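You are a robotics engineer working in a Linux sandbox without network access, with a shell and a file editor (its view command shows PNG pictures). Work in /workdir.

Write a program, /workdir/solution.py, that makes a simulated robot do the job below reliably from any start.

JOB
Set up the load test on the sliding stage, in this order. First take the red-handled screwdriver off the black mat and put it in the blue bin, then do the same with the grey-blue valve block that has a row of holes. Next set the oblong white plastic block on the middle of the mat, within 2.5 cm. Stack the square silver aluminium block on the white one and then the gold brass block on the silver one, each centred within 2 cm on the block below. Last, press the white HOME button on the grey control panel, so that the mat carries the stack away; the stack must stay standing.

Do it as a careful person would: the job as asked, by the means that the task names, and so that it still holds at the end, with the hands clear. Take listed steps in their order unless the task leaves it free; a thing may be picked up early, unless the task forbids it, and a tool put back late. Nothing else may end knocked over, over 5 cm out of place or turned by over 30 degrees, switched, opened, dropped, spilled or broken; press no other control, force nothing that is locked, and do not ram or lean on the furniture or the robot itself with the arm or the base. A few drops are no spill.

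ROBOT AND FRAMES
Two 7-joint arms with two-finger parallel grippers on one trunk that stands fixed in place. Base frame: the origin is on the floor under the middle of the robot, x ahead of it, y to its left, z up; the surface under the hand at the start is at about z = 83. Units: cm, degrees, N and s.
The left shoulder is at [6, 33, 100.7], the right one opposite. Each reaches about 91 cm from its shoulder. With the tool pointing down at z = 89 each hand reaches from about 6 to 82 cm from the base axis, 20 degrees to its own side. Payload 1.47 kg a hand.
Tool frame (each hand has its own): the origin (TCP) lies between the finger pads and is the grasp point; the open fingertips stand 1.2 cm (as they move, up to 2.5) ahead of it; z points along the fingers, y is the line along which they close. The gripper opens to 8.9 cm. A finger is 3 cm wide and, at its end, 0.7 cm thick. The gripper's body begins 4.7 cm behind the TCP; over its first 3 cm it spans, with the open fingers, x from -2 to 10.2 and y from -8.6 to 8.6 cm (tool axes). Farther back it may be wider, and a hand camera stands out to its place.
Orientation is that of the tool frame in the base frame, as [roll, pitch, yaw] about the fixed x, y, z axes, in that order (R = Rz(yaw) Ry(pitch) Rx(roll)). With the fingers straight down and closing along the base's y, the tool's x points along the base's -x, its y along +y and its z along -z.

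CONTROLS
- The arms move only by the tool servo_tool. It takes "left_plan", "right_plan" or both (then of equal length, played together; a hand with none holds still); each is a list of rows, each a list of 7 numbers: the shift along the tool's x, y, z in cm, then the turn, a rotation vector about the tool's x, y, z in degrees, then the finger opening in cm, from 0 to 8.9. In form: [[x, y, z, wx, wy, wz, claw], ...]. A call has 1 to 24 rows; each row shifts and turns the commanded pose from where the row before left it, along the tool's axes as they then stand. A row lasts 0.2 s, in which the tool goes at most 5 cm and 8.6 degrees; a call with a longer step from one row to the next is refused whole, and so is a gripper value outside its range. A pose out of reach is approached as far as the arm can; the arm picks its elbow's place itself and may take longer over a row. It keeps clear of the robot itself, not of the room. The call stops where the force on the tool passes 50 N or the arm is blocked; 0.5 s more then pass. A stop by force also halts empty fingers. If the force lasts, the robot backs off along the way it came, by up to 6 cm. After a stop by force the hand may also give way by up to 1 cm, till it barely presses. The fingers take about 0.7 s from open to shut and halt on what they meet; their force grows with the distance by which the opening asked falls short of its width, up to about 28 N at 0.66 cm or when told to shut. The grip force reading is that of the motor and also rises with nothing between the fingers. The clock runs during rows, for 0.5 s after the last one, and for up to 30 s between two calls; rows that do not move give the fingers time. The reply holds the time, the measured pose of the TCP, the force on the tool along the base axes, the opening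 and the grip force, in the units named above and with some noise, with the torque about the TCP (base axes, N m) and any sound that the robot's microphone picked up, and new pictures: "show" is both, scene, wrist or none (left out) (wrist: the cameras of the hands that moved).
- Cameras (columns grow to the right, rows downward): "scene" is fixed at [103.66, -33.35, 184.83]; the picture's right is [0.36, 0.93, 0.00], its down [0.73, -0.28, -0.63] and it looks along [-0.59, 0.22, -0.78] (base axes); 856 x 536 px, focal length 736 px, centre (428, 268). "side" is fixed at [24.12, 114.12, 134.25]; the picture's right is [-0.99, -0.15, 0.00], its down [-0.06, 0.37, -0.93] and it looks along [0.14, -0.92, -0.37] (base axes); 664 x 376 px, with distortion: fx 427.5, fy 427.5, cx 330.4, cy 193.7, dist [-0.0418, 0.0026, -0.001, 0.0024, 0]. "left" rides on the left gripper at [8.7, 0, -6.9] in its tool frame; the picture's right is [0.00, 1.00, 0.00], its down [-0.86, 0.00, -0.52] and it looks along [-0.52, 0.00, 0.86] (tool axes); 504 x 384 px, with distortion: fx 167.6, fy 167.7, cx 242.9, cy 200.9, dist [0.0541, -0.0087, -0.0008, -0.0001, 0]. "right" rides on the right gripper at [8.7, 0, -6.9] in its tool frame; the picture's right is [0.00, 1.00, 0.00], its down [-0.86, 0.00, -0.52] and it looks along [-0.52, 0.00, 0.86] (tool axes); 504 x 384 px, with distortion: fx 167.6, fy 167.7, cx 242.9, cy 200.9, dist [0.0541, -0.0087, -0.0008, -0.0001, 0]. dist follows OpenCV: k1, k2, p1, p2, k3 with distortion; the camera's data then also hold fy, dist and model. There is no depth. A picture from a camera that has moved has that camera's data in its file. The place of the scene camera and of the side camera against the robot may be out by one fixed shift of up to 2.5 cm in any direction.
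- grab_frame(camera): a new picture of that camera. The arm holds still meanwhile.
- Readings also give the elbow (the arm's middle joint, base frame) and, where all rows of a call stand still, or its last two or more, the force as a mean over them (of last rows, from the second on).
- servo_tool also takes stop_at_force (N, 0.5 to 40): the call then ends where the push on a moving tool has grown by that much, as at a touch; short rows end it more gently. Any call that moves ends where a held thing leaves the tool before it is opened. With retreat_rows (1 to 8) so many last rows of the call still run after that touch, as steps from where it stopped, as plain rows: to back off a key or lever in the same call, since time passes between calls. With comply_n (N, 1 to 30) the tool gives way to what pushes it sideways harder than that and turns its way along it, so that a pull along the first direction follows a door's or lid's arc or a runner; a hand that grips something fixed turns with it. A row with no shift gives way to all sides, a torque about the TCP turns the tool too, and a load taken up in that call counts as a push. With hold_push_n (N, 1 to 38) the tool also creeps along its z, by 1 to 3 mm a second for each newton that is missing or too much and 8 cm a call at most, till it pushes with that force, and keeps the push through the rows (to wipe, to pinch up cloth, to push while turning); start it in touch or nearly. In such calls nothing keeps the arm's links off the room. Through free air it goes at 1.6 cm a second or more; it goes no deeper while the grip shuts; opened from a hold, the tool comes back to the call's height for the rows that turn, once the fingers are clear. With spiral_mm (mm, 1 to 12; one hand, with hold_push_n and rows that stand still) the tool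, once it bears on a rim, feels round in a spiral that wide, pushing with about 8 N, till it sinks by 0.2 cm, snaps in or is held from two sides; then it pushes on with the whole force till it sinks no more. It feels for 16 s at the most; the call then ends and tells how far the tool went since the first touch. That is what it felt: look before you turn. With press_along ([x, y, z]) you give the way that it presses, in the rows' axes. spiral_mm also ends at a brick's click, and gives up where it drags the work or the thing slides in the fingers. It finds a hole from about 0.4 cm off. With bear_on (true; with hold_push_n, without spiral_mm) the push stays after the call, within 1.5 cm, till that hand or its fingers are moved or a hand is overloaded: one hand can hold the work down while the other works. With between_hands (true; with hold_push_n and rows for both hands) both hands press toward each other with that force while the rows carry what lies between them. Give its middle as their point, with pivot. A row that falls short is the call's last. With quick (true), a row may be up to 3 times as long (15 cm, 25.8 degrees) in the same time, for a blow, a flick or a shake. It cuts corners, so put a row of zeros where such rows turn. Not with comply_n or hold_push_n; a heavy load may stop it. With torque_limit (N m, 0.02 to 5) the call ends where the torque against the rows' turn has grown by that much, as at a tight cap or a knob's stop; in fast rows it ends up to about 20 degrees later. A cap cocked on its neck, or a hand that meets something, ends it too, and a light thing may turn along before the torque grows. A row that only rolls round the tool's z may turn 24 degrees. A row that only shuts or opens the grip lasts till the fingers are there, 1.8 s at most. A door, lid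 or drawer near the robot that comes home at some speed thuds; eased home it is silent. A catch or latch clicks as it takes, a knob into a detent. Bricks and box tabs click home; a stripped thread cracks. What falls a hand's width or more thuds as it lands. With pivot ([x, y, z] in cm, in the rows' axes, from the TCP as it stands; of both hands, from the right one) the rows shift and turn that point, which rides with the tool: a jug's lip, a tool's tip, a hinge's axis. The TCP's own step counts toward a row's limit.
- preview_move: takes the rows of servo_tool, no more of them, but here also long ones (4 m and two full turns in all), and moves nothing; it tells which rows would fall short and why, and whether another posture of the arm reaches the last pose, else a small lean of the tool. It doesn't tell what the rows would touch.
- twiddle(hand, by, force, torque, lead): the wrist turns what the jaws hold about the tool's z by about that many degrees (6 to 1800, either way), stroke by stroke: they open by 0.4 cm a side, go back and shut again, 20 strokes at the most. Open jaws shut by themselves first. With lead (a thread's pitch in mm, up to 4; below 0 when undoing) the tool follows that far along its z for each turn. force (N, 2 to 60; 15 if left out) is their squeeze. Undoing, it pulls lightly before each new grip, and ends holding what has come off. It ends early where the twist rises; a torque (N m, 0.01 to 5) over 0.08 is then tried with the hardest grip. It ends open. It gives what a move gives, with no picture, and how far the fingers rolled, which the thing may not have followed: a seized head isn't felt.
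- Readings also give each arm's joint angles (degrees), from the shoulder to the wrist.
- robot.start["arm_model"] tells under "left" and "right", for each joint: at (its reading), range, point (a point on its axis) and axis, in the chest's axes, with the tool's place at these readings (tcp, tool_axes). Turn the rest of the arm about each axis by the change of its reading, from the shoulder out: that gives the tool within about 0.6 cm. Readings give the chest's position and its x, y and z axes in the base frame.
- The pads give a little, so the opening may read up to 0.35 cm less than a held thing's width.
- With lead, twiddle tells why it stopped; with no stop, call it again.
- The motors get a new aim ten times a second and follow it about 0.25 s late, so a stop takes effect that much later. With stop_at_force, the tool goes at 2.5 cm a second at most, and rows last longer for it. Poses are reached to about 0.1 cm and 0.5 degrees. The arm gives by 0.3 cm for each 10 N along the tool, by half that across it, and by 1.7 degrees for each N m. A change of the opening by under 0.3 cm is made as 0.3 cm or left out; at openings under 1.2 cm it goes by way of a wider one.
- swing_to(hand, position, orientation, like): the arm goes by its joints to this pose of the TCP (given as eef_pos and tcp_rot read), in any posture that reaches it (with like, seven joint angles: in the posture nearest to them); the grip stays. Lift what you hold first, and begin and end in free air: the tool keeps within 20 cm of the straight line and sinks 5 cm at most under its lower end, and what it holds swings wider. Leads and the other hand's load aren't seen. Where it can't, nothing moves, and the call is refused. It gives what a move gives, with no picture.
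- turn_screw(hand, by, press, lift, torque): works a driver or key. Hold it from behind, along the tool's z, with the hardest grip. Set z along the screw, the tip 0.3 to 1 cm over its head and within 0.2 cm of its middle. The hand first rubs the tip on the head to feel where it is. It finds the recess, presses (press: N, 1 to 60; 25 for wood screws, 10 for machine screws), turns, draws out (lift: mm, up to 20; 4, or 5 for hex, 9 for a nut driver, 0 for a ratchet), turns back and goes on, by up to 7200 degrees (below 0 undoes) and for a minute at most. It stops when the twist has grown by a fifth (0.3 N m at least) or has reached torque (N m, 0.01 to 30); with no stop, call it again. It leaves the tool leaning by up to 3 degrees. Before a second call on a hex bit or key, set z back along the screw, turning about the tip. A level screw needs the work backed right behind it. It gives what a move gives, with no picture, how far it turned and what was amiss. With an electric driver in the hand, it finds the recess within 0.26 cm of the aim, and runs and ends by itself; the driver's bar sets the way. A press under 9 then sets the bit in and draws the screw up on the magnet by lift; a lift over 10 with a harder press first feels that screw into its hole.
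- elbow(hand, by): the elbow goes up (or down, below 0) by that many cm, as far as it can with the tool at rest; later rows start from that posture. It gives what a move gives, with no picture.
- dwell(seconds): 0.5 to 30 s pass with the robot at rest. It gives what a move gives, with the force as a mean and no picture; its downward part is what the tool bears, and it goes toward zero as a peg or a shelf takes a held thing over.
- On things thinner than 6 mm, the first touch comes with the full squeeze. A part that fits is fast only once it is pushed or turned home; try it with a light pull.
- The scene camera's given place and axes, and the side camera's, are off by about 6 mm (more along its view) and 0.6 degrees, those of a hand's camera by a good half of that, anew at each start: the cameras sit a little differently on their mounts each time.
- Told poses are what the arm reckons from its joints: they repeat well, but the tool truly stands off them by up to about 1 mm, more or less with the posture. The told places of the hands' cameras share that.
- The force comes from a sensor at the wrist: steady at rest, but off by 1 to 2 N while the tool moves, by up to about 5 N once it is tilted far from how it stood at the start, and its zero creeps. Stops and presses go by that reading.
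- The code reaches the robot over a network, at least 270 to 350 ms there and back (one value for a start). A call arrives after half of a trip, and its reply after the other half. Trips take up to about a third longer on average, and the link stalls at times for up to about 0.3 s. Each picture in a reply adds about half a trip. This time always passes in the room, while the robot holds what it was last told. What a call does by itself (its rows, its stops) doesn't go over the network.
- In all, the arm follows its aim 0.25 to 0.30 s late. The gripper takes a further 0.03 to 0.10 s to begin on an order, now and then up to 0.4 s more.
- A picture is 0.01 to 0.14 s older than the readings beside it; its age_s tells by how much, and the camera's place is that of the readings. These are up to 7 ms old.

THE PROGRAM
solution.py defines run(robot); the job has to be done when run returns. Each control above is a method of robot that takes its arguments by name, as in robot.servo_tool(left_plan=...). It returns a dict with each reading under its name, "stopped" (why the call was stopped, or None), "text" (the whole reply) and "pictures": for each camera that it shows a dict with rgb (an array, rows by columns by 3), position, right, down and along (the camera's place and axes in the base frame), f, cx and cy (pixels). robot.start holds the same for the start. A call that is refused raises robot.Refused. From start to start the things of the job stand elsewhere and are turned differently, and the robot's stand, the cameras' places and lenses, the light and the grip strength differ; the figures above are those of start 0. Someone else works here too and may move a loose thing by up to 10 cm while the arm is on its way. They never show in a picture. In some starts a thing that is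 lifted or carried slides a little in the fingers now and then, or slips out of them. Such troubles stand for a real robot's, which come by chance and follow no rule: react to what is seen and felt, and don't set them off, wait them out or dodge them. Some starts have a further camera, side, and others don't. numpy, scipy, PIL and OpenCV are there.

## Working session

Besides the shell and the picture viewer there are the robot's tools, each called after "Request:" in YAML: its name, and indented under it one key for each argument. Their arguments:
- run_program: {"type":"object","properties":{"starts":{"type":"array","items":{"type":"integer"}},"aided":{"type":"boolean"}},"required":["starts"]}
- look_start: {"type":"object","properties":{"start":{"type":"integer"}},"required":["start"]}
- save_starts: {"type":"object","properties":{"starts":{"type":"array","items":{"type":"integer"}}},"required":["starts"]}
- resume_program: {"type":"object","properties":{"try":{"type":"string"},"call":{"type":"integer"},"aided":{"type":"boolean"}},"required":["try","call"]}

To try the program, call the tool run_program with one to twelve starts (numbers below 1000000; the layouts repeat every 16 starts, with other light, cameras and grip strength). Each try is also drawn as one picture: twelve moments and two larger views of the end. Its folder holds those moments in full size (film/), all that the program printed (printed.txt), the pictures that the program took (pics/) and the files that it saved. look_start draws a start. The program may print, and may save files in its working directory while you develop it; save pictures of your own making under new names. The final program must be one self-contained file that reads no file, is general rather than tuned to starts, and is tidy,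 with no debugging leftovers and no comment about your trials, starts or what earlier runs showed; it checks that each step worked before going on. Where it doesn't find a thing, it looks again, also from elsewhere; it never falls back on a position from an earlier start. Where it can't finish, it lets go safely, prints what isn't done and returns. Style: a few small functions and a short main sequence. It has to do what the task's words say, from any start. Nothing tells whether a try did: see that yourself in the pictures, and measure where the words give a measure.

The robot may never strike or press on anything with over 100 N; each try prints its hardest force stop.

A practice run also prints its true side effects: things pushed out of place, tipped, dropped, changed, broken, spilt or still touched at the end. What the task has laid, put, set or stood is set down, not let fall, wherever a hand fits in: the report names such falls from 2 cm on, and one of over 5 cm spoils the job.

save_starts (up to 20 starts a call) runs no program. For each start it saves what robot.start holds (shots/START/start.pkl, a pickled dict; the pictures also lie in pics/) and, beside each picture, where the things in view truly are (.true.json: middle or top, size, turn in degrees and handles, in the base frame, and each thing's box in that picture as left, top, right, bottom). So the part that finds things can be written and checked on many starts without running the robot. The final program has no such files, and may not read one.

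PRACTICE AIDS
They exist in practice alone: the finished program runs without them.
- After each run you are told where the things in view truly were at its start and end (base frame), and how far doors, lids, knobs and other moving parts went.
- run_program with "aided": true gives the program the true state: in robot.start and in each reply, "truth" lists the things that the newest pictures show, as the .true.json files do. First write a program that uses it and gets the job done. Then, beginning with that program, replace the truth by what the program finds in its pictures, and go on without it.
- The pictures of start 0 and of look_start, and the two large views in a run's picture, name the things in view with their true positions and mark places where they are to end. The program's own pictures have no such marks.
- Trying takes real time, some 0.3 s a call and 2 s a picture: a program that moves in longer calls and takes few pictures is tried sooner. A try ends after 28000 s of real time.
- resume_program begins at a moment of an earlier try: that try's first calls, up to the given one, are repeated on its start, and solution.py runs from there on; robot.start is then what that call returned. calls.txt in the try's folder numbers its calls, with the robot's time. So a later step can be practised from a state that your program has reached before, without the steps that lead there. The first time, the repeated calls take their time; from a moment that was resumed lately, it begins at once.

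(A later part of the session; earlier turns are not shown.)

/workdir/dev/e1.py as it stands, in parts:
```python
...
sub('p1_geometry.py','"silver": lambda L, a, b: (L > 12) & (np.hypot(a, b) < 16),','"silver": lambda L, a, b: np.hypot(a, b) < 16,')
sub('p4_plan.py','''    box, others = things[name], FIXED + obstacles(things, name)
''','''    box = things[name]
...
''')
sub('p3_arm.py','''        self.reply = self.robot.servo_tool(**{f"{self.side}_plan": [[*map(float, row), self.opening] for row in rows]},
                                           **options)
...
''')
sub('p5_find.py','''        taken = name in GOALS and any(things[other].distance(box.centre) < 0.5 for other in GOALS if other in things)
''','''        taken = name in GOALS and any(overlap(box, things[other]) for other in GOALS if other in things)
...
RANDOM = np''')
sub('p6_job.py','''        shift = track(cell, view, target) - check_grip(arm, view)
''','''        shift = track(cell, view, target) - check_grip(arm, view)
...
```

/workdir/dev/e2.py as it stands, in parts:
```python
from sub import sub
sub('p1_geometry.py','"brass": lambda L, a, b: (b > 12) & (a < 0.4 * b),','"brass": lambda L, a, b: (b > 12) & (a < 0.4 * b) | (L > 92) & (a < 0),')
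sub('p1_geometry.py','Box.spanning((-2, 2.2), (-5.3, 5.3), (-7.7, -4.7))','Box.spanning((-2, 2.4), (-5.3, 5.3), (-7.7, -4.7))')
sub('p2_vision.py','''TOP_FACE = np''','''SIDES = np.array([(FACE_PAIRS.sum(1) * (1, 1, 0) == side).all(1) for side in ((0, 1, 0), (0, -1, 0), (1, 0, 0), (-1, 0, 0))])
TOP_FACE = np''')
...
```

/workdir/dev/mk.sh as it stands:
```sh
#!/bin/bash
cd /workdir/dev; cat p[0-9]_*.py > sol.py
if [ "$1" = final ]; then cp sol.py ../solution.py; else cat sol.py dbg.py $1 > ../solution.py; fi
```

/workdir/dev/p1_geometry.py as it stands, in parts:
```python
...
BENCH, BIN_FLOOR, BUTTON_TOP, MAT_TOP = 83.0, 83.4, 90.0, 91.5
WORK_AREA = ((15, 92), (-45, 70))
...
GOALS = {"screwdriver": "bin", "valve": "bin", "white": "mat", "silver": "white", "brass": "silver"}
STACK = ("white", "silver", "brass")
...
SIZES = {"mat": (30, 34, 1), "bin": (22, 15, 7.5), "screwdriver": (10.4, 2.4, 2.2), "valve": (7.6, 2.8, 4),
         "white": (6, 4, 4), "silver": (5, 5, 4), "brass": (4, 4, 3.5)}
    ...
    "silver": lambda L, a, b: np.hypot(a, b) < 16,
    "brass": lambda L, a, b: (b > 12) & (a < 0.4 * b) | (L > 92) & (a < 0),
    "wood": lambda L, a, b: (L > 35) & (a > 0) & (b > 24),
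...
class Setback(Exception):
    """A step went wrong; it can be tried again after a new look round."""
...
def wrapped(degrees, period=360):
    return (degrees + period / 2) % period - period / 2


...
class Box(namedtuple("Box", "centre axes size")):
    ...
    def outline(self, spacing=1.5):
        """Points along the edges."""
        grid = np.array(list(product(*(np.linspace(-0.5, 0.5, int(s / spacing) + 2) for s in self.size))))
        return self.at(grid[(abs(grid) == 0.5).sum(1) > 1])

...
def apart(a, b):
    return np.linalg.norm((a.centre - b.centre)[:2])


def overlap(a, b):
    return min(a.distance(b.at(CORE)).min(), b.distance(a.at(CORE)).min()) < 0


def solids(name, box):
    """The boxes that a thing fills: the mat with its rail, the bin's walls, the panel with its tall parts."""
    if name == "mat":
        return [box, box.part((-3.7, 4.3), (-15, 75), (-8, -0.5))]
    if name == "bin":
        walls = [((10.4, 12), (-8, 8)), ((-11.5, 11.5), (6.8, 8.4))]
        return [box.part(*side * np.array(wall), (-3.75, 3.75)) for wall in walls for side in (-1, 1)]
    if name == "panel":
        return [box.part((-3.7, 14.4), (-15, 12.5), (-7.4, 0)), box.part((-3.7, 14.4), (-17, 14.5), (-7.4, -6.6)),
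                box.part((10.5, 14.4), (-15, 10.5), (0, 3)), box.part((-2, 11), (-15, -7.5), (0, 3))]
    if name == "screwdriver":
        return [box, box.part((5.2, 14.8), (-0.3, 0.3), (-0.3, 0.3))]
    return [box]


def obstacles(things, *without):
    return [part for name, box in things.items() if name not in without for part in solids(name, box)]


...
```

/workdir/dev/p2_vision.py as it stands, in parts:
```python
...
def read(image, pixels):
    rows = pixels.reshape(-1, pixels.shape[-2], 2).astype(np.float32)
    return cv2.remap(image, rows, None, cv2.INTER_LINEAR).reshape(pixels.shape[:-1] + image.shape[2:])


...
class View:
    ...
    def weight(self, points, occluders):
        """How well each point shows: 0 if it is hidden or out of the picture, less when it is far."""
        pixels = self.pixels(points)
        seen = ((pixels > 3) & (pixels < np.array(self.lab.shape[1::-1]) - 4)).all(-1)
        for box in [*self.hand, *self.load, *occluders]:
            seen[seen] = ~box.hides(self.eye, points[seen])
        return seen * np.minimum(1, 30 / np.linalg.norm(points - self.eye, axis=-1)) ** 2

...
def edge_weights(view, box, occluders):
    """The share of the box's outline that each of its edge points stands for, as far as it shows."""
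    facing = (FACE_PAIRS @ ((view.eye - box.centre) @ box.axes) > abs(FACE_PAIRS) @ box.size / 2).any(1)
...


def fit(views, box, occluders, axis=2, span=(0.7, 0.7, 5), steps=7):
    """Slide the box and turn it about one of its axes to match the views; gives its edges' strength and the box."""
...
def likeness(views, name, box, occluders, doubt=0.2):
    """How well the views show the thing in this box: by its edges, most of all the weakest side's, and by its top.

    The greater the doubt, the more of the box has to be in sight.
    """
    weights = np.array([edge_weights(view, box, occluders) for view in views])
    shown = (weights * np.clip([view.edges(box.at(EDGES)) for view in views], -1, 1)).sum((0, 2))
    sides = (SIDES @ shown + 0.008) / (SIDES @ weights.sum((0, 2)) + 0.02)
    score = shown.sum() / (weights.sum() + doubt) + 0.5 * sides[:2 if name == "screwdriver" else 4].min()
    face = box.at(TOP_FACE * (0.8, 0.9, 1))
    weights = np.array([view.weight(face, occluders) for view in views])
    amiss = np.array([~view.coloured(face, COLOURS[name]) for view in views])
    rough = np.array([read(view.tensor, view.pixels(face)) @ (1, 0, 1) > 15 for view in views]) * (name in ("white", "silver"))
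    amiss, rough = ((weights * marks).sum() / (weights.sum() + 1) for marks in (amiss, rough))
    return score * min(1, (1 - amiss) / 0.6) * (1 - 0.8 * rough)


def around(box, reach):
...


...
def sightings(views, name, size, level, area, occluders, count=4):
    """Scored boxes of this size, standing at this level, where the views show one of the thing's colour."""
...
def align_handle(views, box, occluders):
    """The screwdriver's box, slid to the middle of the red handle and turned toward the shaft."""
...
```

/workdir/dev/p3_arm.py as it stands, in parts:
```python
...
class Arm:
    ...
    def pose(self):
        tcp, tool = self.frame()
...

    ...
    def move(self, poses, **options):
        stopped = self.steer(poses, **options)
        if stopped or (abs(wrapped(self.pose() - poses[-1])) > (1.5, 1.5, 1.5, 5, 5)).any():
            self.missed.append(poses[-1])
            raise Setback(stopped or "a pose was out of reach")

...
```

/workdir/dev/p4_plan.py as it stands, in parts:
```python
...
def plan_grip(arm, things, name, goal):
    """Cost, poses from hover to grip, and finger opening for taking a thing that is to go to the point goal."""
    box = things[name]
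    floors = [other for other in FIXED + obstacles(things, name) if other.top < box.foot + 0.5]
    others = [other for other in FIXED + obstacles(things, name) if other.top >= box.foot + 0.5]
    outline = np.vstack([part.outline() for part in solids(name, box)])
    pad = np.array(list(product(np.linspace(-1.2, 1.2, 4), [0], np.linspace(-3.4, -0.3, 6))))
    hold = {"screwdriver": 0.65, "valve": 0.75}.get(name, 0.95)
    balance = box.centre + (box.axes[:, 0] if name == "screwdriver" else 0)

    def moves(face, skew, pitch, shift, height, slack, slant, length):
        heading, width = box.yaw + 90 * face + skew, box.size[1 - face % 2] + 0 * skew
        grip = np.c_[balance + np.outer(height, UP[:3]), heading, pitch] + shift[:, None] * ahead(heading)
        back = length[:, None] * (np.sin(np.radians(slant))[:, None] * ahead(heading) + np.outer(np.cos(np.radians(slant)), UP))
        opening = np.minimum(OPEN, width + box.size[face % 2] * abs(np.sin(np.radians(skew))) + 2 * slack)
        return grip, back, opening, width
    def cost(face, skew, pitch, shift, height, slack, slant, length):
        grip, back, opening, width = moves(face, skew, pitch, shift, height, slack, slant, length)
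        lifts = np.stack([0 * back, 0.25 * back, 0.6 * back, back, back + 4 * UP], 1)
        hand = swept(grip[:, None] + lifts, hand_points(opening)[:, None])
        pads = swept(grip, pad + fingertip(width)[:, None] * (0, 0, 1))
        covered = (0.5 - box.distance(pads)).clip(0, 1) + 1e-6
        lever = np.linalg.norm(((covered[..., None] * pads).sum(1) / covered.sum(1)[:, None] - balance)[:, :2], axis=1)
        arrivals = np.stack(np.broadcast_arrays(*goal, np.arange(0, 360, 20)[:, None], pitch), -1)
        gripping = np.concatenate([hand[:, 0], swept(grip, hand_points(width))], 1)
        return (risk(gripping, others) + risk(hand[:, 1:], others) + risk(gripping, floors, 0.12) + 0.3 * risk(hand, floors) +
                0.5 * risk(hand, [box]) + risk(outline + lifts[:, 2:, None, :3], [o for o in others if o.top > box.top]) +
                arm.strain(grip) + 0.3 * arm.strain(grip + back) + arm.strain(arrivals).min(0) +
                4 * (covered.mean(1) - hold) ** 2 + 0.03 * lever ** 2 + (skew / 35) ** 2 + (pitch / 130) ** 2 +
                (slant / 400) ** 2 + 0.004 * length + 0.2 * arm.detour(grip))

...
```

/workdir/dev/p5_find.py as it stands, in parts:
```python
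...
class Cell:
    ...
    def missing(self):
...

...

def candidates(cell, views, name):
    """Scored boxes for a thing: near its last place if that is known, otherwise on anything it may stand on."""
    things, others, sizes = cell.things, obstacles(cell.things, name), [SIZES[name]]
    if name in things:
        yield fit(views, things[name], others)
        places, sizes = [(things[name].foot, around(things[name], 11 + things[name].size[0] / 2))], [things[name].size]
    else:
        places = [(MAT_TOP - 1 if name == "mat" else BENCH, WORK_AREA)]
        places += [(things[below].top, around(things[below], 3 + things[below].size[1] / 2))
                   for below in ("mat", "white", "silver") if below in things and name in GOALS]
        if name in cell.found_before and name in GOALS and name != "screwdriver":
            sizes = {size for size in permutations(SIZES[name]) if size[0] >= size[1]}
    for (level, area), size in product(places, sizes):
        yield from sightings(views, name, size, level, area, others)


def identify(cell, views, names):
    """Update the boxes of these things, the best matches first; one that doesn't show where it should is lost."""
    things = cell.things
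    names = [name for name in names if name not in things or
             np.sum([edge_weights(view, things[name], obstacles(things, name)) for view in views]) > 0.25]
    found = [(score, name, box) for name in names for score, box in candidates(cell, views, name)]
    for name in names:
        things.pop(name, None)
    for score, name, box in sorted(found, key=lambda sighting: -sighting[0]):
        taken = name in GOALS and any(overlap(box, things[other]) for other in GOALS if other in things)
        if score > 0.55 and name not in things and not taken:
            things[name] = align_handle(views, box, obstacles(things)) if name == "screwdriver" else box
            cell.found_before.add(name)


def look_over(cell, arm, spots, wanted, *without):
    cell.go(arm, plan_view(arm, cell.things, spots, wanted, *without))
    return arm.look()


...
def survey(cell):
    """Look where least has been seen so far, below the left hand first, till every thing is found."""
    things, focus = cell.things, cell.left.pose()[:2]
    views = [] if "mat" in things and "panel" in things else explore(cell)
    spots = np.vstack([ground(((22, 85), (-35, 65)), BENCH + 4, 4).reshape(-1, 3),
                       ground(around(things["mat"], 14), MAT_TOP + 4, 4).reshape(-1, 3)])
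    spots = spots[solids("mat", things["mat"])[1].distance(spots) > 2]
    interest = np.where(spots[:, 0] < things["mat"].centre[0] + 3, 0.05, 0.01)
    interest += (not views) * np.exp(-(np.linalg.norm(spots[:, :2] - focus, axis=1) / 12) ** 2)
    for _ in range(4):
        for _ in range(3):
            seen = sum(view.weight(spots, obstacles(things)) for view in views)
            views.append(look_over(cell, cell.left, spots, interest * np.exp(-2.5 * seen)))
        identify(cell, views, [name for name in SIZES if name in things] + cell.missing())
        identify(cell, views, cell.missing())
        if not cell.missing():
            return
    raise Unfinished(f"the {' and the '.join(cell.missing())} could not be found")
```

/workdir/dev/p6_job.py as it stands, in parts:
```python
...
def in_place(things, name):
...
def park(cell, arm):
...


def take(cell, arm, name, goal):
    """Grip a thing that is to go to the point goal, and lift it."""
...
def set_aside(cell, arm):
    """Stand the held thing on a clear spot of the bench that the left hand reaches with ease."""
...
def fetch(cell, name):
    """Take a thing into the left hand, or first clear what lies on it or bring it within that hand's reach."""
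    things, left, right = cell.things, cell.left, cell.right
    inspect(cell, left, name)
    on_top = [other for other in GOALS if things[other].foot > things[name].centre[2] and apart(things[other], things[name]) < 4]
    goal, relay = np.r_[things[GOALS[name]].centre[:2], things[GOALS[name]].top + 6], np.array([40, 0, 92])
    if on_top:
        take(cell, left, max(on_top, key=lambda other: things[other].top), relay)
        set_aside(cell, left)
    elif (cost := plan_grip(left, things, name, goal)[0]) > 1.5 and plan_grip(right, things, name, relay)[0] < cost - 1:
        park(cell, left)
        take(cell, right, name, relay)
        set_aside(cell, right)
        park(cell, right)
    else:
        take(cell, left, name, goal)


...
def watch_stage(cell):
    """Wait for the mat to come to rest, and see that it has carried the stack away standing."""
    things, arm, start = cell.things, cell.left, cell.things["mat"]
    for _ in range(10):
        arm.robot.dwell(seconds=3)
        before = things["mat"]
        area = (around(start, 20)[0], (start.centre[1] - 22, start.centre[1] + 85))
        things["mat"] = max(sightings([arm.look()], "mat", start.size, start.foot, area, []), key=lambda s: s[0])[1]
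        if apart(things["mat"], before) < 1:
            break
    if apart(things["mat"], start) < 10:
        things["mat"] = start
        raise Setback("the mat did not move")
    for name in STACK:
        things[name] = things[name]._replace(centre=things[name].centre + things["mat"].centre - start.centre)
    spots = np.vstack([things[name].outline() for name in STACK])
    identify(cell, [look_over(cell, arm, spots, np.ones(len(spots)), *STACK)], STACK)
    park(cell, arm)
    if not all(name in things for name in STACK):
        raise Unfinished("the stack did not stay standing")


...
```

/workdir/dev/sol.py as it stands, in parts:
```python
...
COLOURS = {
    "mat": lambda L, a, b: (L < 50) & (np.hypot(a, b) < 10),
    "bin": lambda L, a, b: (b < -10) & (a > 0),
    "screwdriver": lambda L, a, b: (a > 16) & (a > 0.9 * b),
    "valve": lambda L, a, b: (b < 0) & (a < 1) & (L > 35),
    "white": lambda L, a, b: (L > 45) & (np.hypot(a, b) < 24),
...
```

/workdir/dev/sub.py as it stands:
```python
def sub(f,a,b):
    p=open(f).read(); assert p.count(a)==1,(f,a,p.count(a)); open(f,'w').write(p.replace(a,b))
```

View /workdir/dev/z.png

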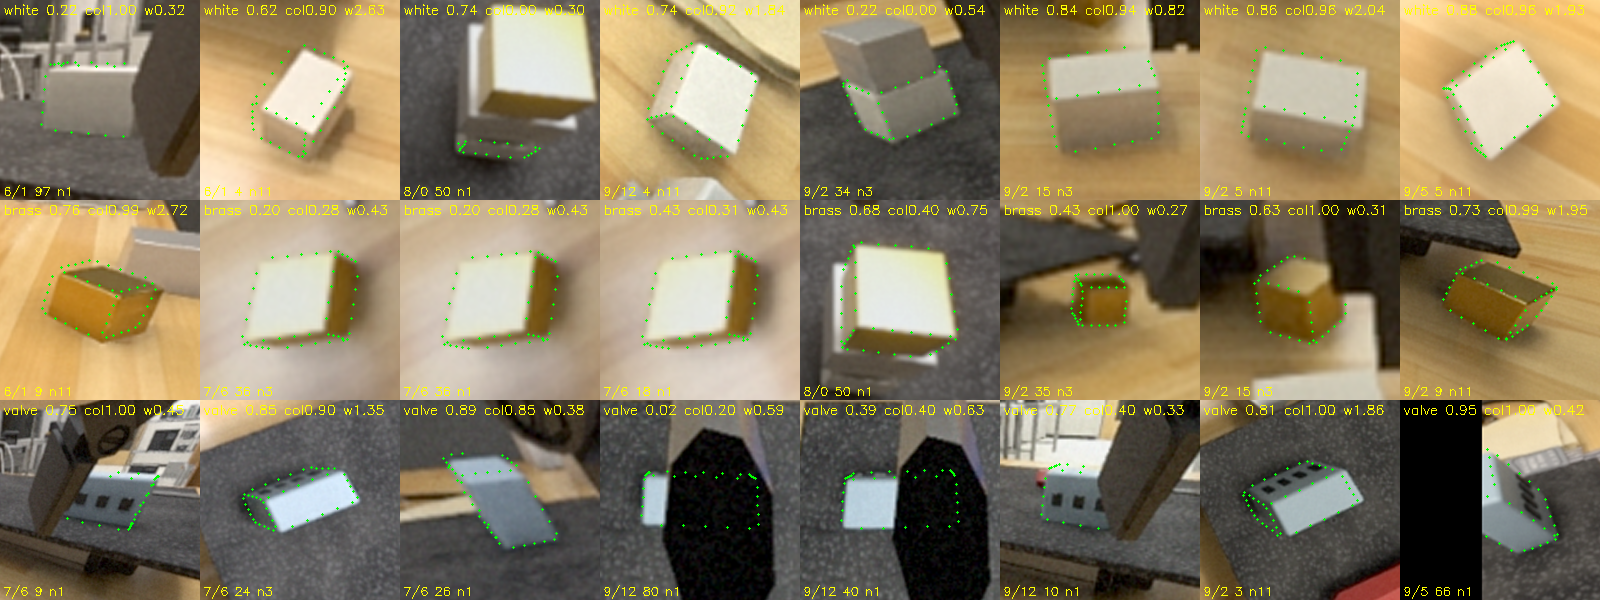

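```bash
cd /workdir/dev && cat > b8.py <<'E'
from b3 import *
for n in ('brass','silver','white','valve'):
    L=np.array([np.median(v['lab'][0],0) for c in C if c['name']==n and c['label']==1 and c['local'] for v in c['v'] if v['fw'][0].sum()>10 and (v['eye']-c['box'][0])[2]>10])
    print(n,len(L),'fail',(~COLOURS[n](*L.T)).sum()); print(np.percentile(L,[0,10,50,90,100],axis=0).T.round(0)); print(L[~COLOURS[n](*L.T)].round(0)[:14].tolist())
E
python3 b8.py
```

```text
brass 112 fail 8
[[  0.  34.  56.  95. 100.]
 [-10.  -4.   4.   8.   9.]
 [ -2.  10.  38.  54.  59.]]
[[91.0, -0.0, 12.0], [88.0, -4.0, 8.0], [86.0, -4.0, 9.0], [85.0, -3.0, 7.0], [86.0, -4.0, 9.0], [89.0, -5.0, 9.0], [1.0, 0.0, 1.0], [0.0, 0.0, 0.0]]
silver 92 fail 0
[[  6.  53.  75.  97. 100.]
 [ -2.  -1.   1.   2.   2.]
 [ -1.  -0.   4.   8.  10.]]
[]
white 92 fail 0
[[ 53.  69.  88.  99. 100.]
 [ -3.  -2.  -1.   1.   2.]
 [ -1.   3.   8.  14.  18.]]
[]
valve 110 fail 5
[[  0.  45.  69.  84.  90.]
 [ -6.  -5.  -4.  -3.  12.]
 [-16. -13.  -5.  -2.   7.]]
[[26.0, -1.0, -0.0], [0.0, 0.0, 0.0], [43.0, 12.0, 7.0], [1.0, -0.0, -0.0], [1.0, -0.0, -0.0]]
```

```bash
cd /workdir/dev && cat > e3.py <<'E'
from sub import sub
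import re
sub('p1_geometry.py','(b > 12) & (a < 0.4 * b) | (L > 92) & (a < 0),','(b > 10) & (a < 0.4 * b) | (L > 80) & (a < -1),')
sub('p2_vision.py','''    weights = np.array([view.weight(face, occluders) for view in views])
    amiss''','''    weights = np.array([view.weight(face, occluders) * (view.eye[2] > box.top + 4) for view in views])
    amiss''')
p=open('p5_find.py').read()
a=p.index('def candidates'); b=p.index('def look_over')
p=p[:a]+'''def candidates(cell, views, name):
    """Scored boxes for a thing on anything that it may stand on; near its last place, if that is known."""
    things, others = cell.things, obstacles(cell.things, name)
    sizes, bounds = {SIZES[name]}, np.array(WORK_AREA)
    if name in things:
        _, box = fit(views, things[name], others)
        yield likeness(views, name, box, others, doubt=0.03), box
        sizes, bounds = {tuple(box.size)}, np.array(around(box, 11 + box.size[0] / 2))
    elif name in cell.found_before and name in ("valve", *STACK):
        sizes = {size for size in permutations(SIZES[name]) if size[0] >= size[1]}
    places = [(MAT_TOP - 1 if name == "mat" else BENCH, bounds)]
    places += [(things[below].top, np.clip(around(things[below], 3 + things[below].size[1] / 2), *bounds.T[..., None]))
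               for below in ("mat", "white", "silver") if below in things and below != name and name in GOALS]
    for (level, area), size in product(places, sizes):
        if np.ptp(area, axis=1).min() > size[0]:
            for score, box in sightings(views, name, size, level, area, others):
                yield score * (1 if size == SIZES[name] else 0.9), box


def identify(cell, views, names):
    """Update the boxes of these things, the best matches first; one that doesn't show where it should is lost."""
    things = cell.things
    names = [name for name in names if name not in things or not on_top(things, name) and
             np.sum([edge_weights(view, things[name], obstacles(things, name)) for view in views]) > 0.3]
    found = [(score, name, box) for name in names for score, box in candidates(cell, views, name)]
    for name in names:
        things.pop(name, None)
    for score, name, box in sorted(found, key=lambda sighting: -sighting[0]):
        taken = name in GOALS and any(overlap(box, things[other]) for other in GOALS if other in things)
        if score > 0.6 and name not in things and not taken:
            things[name] = align_handle(views, box, obstacles(things)) if name == "screwdriver" else box
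            cell.found_before.add(name)


'''+p[b:]
open('p5_find.py','w').write(p)
sub('p5_find.py','''        identify(cell, views, [name for name in SIZES if name in things] + cell.missing())
        identify(cell, views, cell.missing())
''','''        identify(cell, views, [name for name in SIZES if name in things])
        identify(cell, views, [name for name in GOALS if name in things] + cell.missing())
''')
sub('p5_find.py','''        if not cell.missing():
            return
''','''        identify(cell, views, cell.missing())
        if not cell.missing():
            return
''')
sub('p1_geometry.py','''def solids(name, box):''','''def on_top(things, name):
    """The loose things that stand above this one."""
    return [other for other in GOALS if name in GOALS and other in things and
            things[other].foot > things[name].centre[2] and things[other].foot < things[name].top + 0.5 and
            apart(things[other], things[name]) < 4]


def solids(name, box):''')
sub('p6_job.py','''    on_top = [other for other in GOALS if things[other].foot > things[name].centre[2] and apart(things[other], things[name]) < 4]
''','')
sub('p6_job.py','''    if on_top:
        take(cell, left, max(on_top, key=lambda other: things[other].top), relay)
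        set_aside(cell, left)
''','''    if on_top(things, name):
        while on_top(things, name):
            name, *_ = on_top(things, name)
        take(cell, left, name, relay)
        set_aside(cell, left)
''')
sub('p3_arm.py','''        if stopped or (abs(wrapped(self.pose() - poses[-1])) > (1.5, 1.5, 1.5, 5, 5)).any():''','''        if (abs(wrapped(self.pose() - poses[-1])) > (1.2, 1.2, 1.2, 5, 5)).any():''')
sub('p3_arm.py','raise Setback(stopped or "a pose was out of reach")','raise Setback("the hand met something" if stopped else "a pose was out of reach")')
sub('p6_job.py','''    spots = np.vstack([things[name].outline() for name in STACK])
    identify(cell, [look_over(cell, arm, spots, np.ones(len(spots)), *STACK)], STACK)
    park(cell, arm)
    if not all(name in things for name in STACK):
''','''    spots = np.vstack([things[name].outline() for name in STACK])
    identify(cell, [look_over(cell, arm, spots, np.ones(len(spots)), *STACK)], STACK)
    park(cell, arm)
    if not in_place(things, "brass"):
''')
sub('p4_plan.py','4 * (covered.mean(1) - hold) ** 2','0.7 * np.hypot(covered.mean(1) - hold, 0.1)')
E
python3 e3.py; ./mk.sh; python3 t2.py 3 | cut -c1-170 | grep -v put
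```

```text
254
3 screwdriver 0.29 grip [-0.01 -1.28  2.04] [88.44 -0.3 ] skew -2.0 back [0.01 0.19 6.4 ] open 5.7 1.7
3 valve 0.16 grip [-0.   -0.13  1.73] [88.98 -3.38] skew -1.0 back [-0.01 -0.74  5.95] open 5.5 1.6
3 white 0.18 grip [ 0.07 -0.07  0.76] [135.33   0.38] skew -1.0 back [ 2.56 -2.53  6.18] open 8.9 3.5
3 silver 2.12 grip [-2.06  0.03  0.73] [179.22 -65.  ] skew -5.0 back [-9.46  0.13  0.  ] open 7.7 3.1
3 brass 0.26 grip [-0.12 -0.08  1.14] [35.04  0.32] skew 0.0 back [0.48 0.34 7.24] open 7.0 2.9
```

```bash
cd /workdir/dev && python3 - <<'E'
from sub import sub
sub('p4_plan.py','0.7 * np.hypot(covered.mean(1) - hold, 0.1)','1.5 * (covered.mean(1) / hold - 1) ** 2')
sub('p4_plan.py','{"screwdriver": 0.65,','{"screwdriver": 0.75,')
E
./mk.sh; python3 t2.py 3 | cut -c1-170 | grep -v put
```

```text
254
3 screwdriver 0.36 grip [-0.01 -1.13  1.74] [84.58 -0.07] skew -5.0 back [-0.1  -1.08  5.98] open 6.4 1.7
3 valve 0.09 grip [0.   0.12 1.79] [88.23 -3.15] skew -2.0 back [-0.05 -1.78  7.18] open 6.0 1.6
3 white 0.11 grip [ 0.   -0.    0.79] [134.81   0.21] skew -1.0 back [ 2.69 -2.71  7.11] open 8.9 3.5
3 silver 2.04 grip [-2.06  0.02  0.77] [179.56 -65.  ] skew -4.0 back [-9.54  0.07  0.08] open 8.2 3.7
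3 brass 0.17 grip [-0.13 -0.1   1.15] [36.73 -0.15] skew 2.0 back [-2.68 -2.    5.56] open 7.1 3.4
```

Request:
run_program:
  starts: [19,21,28,7]
  aided: true

```text
start 19: the program ran to its end; ended at 957 s after 208 calls; force stops 0; side effects: none; picture: runs/010_start19/film.png
truly, at the start (base frame, cm): screwdriver middle [66.5, 16.2, 92.6], turned -90.0 degrees; parts bin middle [33.7, 50.4, 86.7], turned 63.0 degrees; valve block middle [56.5, 18.2, 93.5], turned -90.0 degrees; nylon test block middle [42.7, -12.0, 85.0], turned 46.0 degrees; black mat top [64.5, 26.2, 91.5], turned -90.0 degrees; aluminium test block middle [55.6, 27.5, 85.0], turned -86.0 degrees; brass test block middle [34.0, -7.7, 84.7], turned 35.0 degrees; home button middle [27.0, -37.0, 89.6], slid to -0.0 (shut 0.0, open 0.4); teach button middle [32.0, -28.0, 89.6], slid to -0.0 (shut 0.0, open 0.4); jog left button middle [27.0, -28.0, 89.6], slid to -0.0 (shut 0.0, open 0.4); recall button middle [32.0, -32.5, 89.6], slid to -0.0 (shut 0.0, open 0.4); jog right button middle [27.0, -32.5, 89.6], slid to -0.0 (shut 0.0, open 0.4); reset button middle [32.0, -37.0, 89.6], slid to -0.0 (shut 0.0, open 0.4)
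truly, at the end (base frame, cm): screwdriver middle [34.2, 50.8, 84.5], turned 1.0 degrees; parts bin middle [33.7, 50.3, 86.7], turned 63.0 degrees; valve block middle [37.2, 47.5, 85.4], turned -174.0 degrees; nylon test block middle [64.1, 26.6, 93.5], turned 91.0 degrees; black mat top [64.5, 26.2, 91.5], turned -90.0 degrees; aluminium test block middle [64.0, 26.9, 97.5], turned 91.0 degrees; brass test block middle [35.9, -4.0, 84.7], turned -53.0 degrees; home button middle [27.0, -37.0, 89.6], slid to -0.0 (shut 0.0, open 0.4); emergency stop middle [28.0, -48.0, 91.1], slid to 0.0 (shut 0.0, open 0.8); speed selector middle [32.2, -42.2, 90.1], turned to 0.0 degrees (shut 0.0, open 60.0); stage power switch middle [37.2, -48.0, 90.1], turned to 60.0 degrees (shut 0.0, open 60.0); cycle button middle [27.0, -41.5, 89.6], slid to -0.0 (shut 0.0, open 0.4); reset button middle [32.0, -37.0, 89.6], slid to -0.0 (shut 0.0, open 0.4); recall button middle [32.0, -32.5, 89.6], slid to -0.0 (shut 0.0, open 0.4); jog right button middle [27.0, -32.5, 89.6], slid to -0.0 (shut 0.0, open 0.4); stage control panel plug middle [36.8, -69.0, 93.0], turned -90.0 degrees
truly, parts that move: home button slides from 0 (shut) to 4 (open) mm: -0 at the start, -0 to -0 on the way, -0 at the end; teach button slides from 0 (shut) to 4 (open) mm: -0 at the start, -0 to -0 on the way, -0 at the end; jog left button slides from 0 (shut) to 4 (open) mm: -0 at the start, -0 to -0 on the way, -0 at the end; recall button slides from 0 (shut) to 4 (open) mm: -0 at the start, -0 to -0 on the way, -0 at the end; jog right button slides from 0 (shut) to 4 (open) mm: -0 at the start, -0 to -0 on the way, -0 at the end; reset button slides from 0 (shut) to 4 (open) mm: -0 at the start, -0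 to -0 on the way, -0 at the end; speed selector turns from 0 (shut) to 60 (open) degrees: 0 at the start, 0 to 0 on the way, 0 at the end; cycle button slides from 0 (shut) to 4 (open) mm: -0 at the start, -0 to -0 on the way, -0 at the end
Looking again: the hand met something
Looking again: the silver is not where it was
Looking again: a pose was out of reach
Looking again: the hand met something
Looking again: the hand met something
Looking again: the hand met something
Looking again: the silver is not where it was
Looking again: the brass slipped out of the fingers
Not done (the white and the silver could not be found): the white is not in its place, the silver is not in its place, the brass is not in its place, the stack has not been sent away standing

start 21: the program ran to its end; ended at 387 s after 118 calls; force stops 0; side effects: none; picture: runs/010_start21/film.png
truly, at the start (base frame, cm): screwdriver middle [66.5, 11.2, 92.6], turned -90.0 degrees; parts bin middle [48.6, 39.1, 86.7], turned 1.0 degrees; valve block middle [56.5, 13.2, 93.5], turned -90.0 degrees; nylon test block middle [30.4, -4.4, 85.0], turned 143.0 degrees; black mat top [64.5, 21.2, 91.5], turned -90.0 degrees; aluminium test block middle [34.0, 15.2, 85.0], turned -7.0 degrees; brass test block middle [47.5, 3.1, 84.7], turned 89.0 degrees; home button middle [27.0, -42.0, 89.6], slid to -0.0 (shut 0.0, open 0.4); teach button middle [32.0, -33.0, 89.6], slid to -0.0 (shut 0.0, open 0.4); jog left button middle [27.0, -33.0, 89.6], slid to -0.0 (shut 0.0, open 0.4); 8 mm hex key middle [55.5, -11.0, 83.8], turned -88.0 degrees; recall button middle [32.0, -37.5, 89.6], slid to -0.0 (shut 0.0, open 0.4); 7 mm hex key middle [56.0, -11.9, 83.8], turned -88.0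 degrees; hex key holder middle [58.4, -14.6, 84.2], turned -88.0 degrees; 4 mm hex key middle [58.9, -11.4, 84.8], turned -88.0 degrees; 6 mm hex key middle [56.7, -13.1, 83.8], turned -88.0 degrees
truly, at the end (base frame, cm): screwdriver middle [46.3, 39.0, 84.5], turned -95.0 degrees; parts bin middle [48.4, 39.1, 86.7], turned 1.0 degrees; valve block middle [50.3, 41.7, 85.4], turned -91.0 degrees; nylon test block middle [64.9, 69.3, 93.5], turned 90.0 degrees; black mat top [64.5, 69.2, 91.5], turned -90.0 degrees; aluminium test block middle [64.9, 69.1, 97.5], turned 0.0 degrees; brass test block middle [65.2, 69.1, 101.2], turned 89.0 degrees; home button middle [27.0, -42.0, 89.6], slid to -0.0 (shut 0.0, open 0.4); emergency stop middle [28.0, -53.0, 91.1], slid to 0.0 (shut 0.0, open 0.8); speed selector middle [32.2, -47.2, 90.1], turned to 0.0 degrees (shut 0.0, open 60.0); cycle button middle [27.0, -46.5, 89.6], slid to -0.0 (shut 0.0, open 0.4); reset button middle [32.0, -42.0, 89.6], slid to -0.0 (shut 0.0, open 0.4); stage power switch middle [37.2, -53.0, 90.1], turned to 60.0 degrees (shut 0.0, open 60.0); recall button middle [32.0, -37.5, 89.6], slid to -0.0 (shut 0.0, open 0.4); jog right button middle [27.0, -37.5, 89.6], slid to -0.0 (shut 0.0, open 0.4); teach button middle [32.0, -33.0, 89.6], slid to -0.0 (shut 0.0, open 0.4)
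truly, parts that move: home button slides from 0 (shut) to 4 (open) mm: -0 at the start, -0 to 3.3 on the way, -0 at the end; teach button slides from 0 (shut) to 4 (open) mm: -0 at the start, -0 to -0 on the way, -0 at the end; jog left button slides from 0 (shut) to 4 (open) mm: -0 at the start, -0 to -0 on the way, -0 at the end; recall button slides from 0 (shut) to 4 (open) mm: -0 at the start, -0 to -0 on the way, -0 at the end; reset button slides from 0 (shut) to 4 (open) mm: -0 at the start, -0 to -0 on the way, -0 at the end; jog right button slides from 0 (shut) to 4 (open) mm: -0 at the start, -0 to -0 on the way, -0 at the end; speed selector turns from 0 (shut) to 60 (open) degrees: 0 at the start, 0 to 0 on the way, 0 at the end; cycle button slides from 0 (shut) to 4 (open) mm: -0 at the start, -0 to -0 on the way, -0 at the end

start 28: the program ran to its end; ended at 587 s after 169 calls; force stops 0; side effects: none; picture: runs/010_start28/film.png
truly, at the start (base frame, cm): screwdriver middle [71.5, 11.2, 92.6], turned -90.0 degrees; parts bin middle [51.1, 42.3, 86.7], turned -136.0 degrees; valve block middle [61.5, 13.2, 93.5], turned -90.0 degrees; nylon test block middle [52.0, -28.6, 85.0], turned 12.0 degrees; black mat top [69.5, 21.2, 91.5], turned -90.0 degrees; aluminium test block middle [46.8, -8.8, 85.0], turned -146.0 degrees; brass test block middle [43.1, 12.1, 84.7], turned 76.0 degrees; home button middle [32.0, -42.0, 89.6], slid to -0.0 (shut 0.0, open 0.4); teach button middle [37.0, -33.0, 89.6], slid to -0.0 (shut 0.0, open 0.4); jog left button middle [32.0, -33.0, 89.6], slid to -0.0 (shut 0.0, open 0.4); recall button middle [37.0, -37.5, 89.6], slid to -0.0 (shut 0.0, open 0.4); jog right button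 middle [32.0, -37.5, 89.6], slid to -0.0 (shut 0.0, open 0.4); reset button middle [37.0, -42.0, 89.6], slid to -0.0 (shut 0.0, open 0.4); linear stage middle [69.8, 51.4, 86.7], turned -90.0 degrees; cycle button middle [32.0, -46.5, 89.6], slid to -0.0 (shut 0.0, open 0.4); speed selector middle [37.2, -47.2, 90.1], turned to 0.0 degrees (shut 0.0, open 60.0)
truly, at the end (base frame, cm): screwdriver middle [52.8, 43.5, 84.5], turned -25.0 degrees; parts bin middle [51.1, 42.3, 86.7], turned -136.0 degrees; valve block middle [53.7, 38.6, 85.4], turned -26.0 degrees; nylon test block middle [69.7, 69.3, 93.5], turned 89.0 degrees; aluminium test block middle [70.5, 69.3, 97.5], turned -89.0 degrees; brass test block middle [70.7, 69.2, 101.2], turned -180.0 degrees; home button middle [32.0, -42.0, 89.6], slid to -0.0 (shut 0.0, open 0.4); emergency stop middle [33.0, -53.0, 91.1], slid to 0.0 (shut 0.0, open 0.8); cycle button middle [32.0, -46.5, 89.6], slid to -0.0 (shut 0.0, open 0.4); speed selector middle [37.2, -47.2, 90.1], turned to 0.0 degrees (shut 0.0, open 60.0); reset button middle [37.0, -42.0, 89.6], slid to -0.0 (shut 0.0, open 0.4); jog right button middle [32.0, -37.5, 89.6], slid to -0.0 (shut 0.0, open 0.4); stage power switch middle [42.2, -53.0, 90.1], turned to 60.0 degrees (shut 0.0, open 60.0); recall button middle [37.0, -37.5, 89.6], slid to -0.0 (shut 0.0, open 0.4); jog left button middle [32.0, -33.0, 89.6], slid to -0.0 (shut 0.0, open 0.4); teach button middle [37.0, -33.0, 89.6], slid to -0.0 (shut 0.0, open 0.4)
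truly, parts that move: home button slides from 0 (shut) to 4 (open) mm: -0 at the start, -0 to 3.3 on the way, -0 at the end; teach button slides from 0 (shut) to 4 (open) mm: -0 at the start, -0 to -0 on the way, -0 at the end; jog left button slides from 0 (shut) to 4 (open) mm: -0 at the start, -0 to -0 on the way, -0 at the end; recall button slides from 0 (shut) to 4 (open) mm: -0 at the start, -0 to -0 on the way, -0 at the end; jog right button slides from 0 (shut) to 4 (open) mm: -0 at the start, -0 to -0 on the way, -0 at the end; reset button slides from 0 (shut) to 4 (open) mm: -0 at the start, -0 to -0 on the way, -0 at the end; cycle button slides from 0 (shut) to 4 (open) mm: -0 at the start, -0 to -0 on the way, -0 at the end; speed selector turns from 0 (shut) to 60 (open) degrees: 0 at the start, 0 to 0 on the way, 0 at the end
Looking again: the valve slipped out of the fingers
Looking again: the valve slipped out of the fingers
Looking again: the brass slipped out of the fingers
Not done (the stack did not stay standing): the brass is not in its place, the stack has not been sent away standing

start 7: the program ran to its end; ended at 559 s after 117 calls; force stops 0; side effects: none; picture: runs/010_start7/film.png
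truly, at the start (base frame, cm): screwdriver middle [66.5, 16.2, 92.6], turned -90.0 degrees; parts bin middle [43.3, 41.4, 86.7], turned -84.0 degrees; valve block middle [56.5, 18.2, 93.5], turned -90.0 degrees; nylon test block middle [42.1, -21.7, 85.0], turned -56.0 degrees; black mat top [64.5, 26.2, 91.5], turned -90.0 degrees; aluminium test block middle [49.7, 12.8, 85.0], turned -160.0 degrees; brass test block middle [30.4, -7.3, 84.7], turned -121.0 degrees; home button middle [27.0, -37.0, 89.6], slid to -0.0 (shut 0.0, open 0.4); teach button middle [32.0, -28.0, 89.6], slid to -0.0 (shut 0.0, open 0.4); jog left button middle [27.0, -28.0, 89.6], slid to -0.0 (shut 0.0, open 0.4); recall button middle [32.0, -32.5, 89.6], slid to -0.0 (shut 0.0, open 0.4); jog right button middle [27.0, -32.5, 89.6], slid to -0.0 (shut 0.0, open 0.4); reset button middle [32.0, -37.0, 89.6], slid to -0.0 (shut 0.0, open 0.4); speed selector middle [32.2, -42.2, 90.1], turned to 0.0 degrees (shut 0.0, open 60.0); cycle button middle [27.0, -41.5, 89.6], slid to -0.0 (shut 0.0, open 0.4)
truly, at the end (base frame, cm): screwdriver middle [44.1, 41.1, 84.5], turned 33.0 degrees; parts bin middle [43.3, 41.3, 86.7], turned -83.0 degrees; valve block middle [38.0, 41.8, 85.4], turned -147.0 degrees; nylon test block middle [64.8, 26.3, 93.5], turned -90.0 degrees; black mat top [64.5, 26.2, 91.5], turned -90.0 degrees; aluminium test block middle [49.7, 12.8, 85.0], turned -160.0 degrees; brass test block middle [30.4, -7.3, 84.7], turned -121.0 degrees; home button middle [27.0, -37.0, 89.6], slid to -0.0 (shut 0.0, open 0.4); emergency stop middle [28.0, -48.0, 91.1], slid to 0.0 (shut 0.0, open 0.8); speed selector middle [32.2, -42.2, 90.1], turned to 0.0 degrees (shut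 0.0, open 60.0); stage power switch middle [37.2, -48.0, 90.1], turned to 60.0 degrees (shut 0.0, open 60.0); cycle button middle [27.0, -41.5, 89.6], slid to -0.0 (shut 0.0, open 0.4); reset button middle [32.0, -37.0, 89.6], slid to -0.0 (shut 0.0, open 0.4); recall button middle [32.0, -32.5, 89.6], slid to -0.0 (shut 0.0, open 0.4); jog right button middle [27.0, -32.5, 89.6], slid to -0.0 (shut 0.0, open 0.4); stage control panel plug middle [36.8, -69.0, 93.0], turned -90.0 degrees
truly, parts that move: home button slides from 0 (shut) to 4 (open) mm: -0 at the start, -0 to -0 on the way, -0 at the end; teach button slides from 0 (shut) to 4 (open) mm: -0 at the start, -0 to -0 on the way, -0 at the end; jog left button slides from 0 (shut) to 4 (open) mm: -0 at the start, -0 to -0 on the way, -0 at the end; recall button slides from 0 (shut) to 4 (open) mm: -0 at the start, -0 to -0 on the way, -0 at the end; jog right button slides from 0 (shut) to 4 (open) mm: -0 at the start, -0 to -0 on the way, -0 at the end; reset button slides from 0 (shut) to 4 (open) mm: -0 at the start, -0 to -0 on the way, -0 at the end; speed selector turns from 0 (shut) to 60 (open) degrees: 0 at the start, 0 to 0 on the way, 0 at the end; cycle button slides from 0 (shut) to 4 (open) mm: -0 at the start, -0 to -0 on the way, -0 at the end
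Looking again: the silver is not where it was
Not done (the silver could not be found): the silver is not in its place, the brass is not in its place, the stack has not been sent away standing
```

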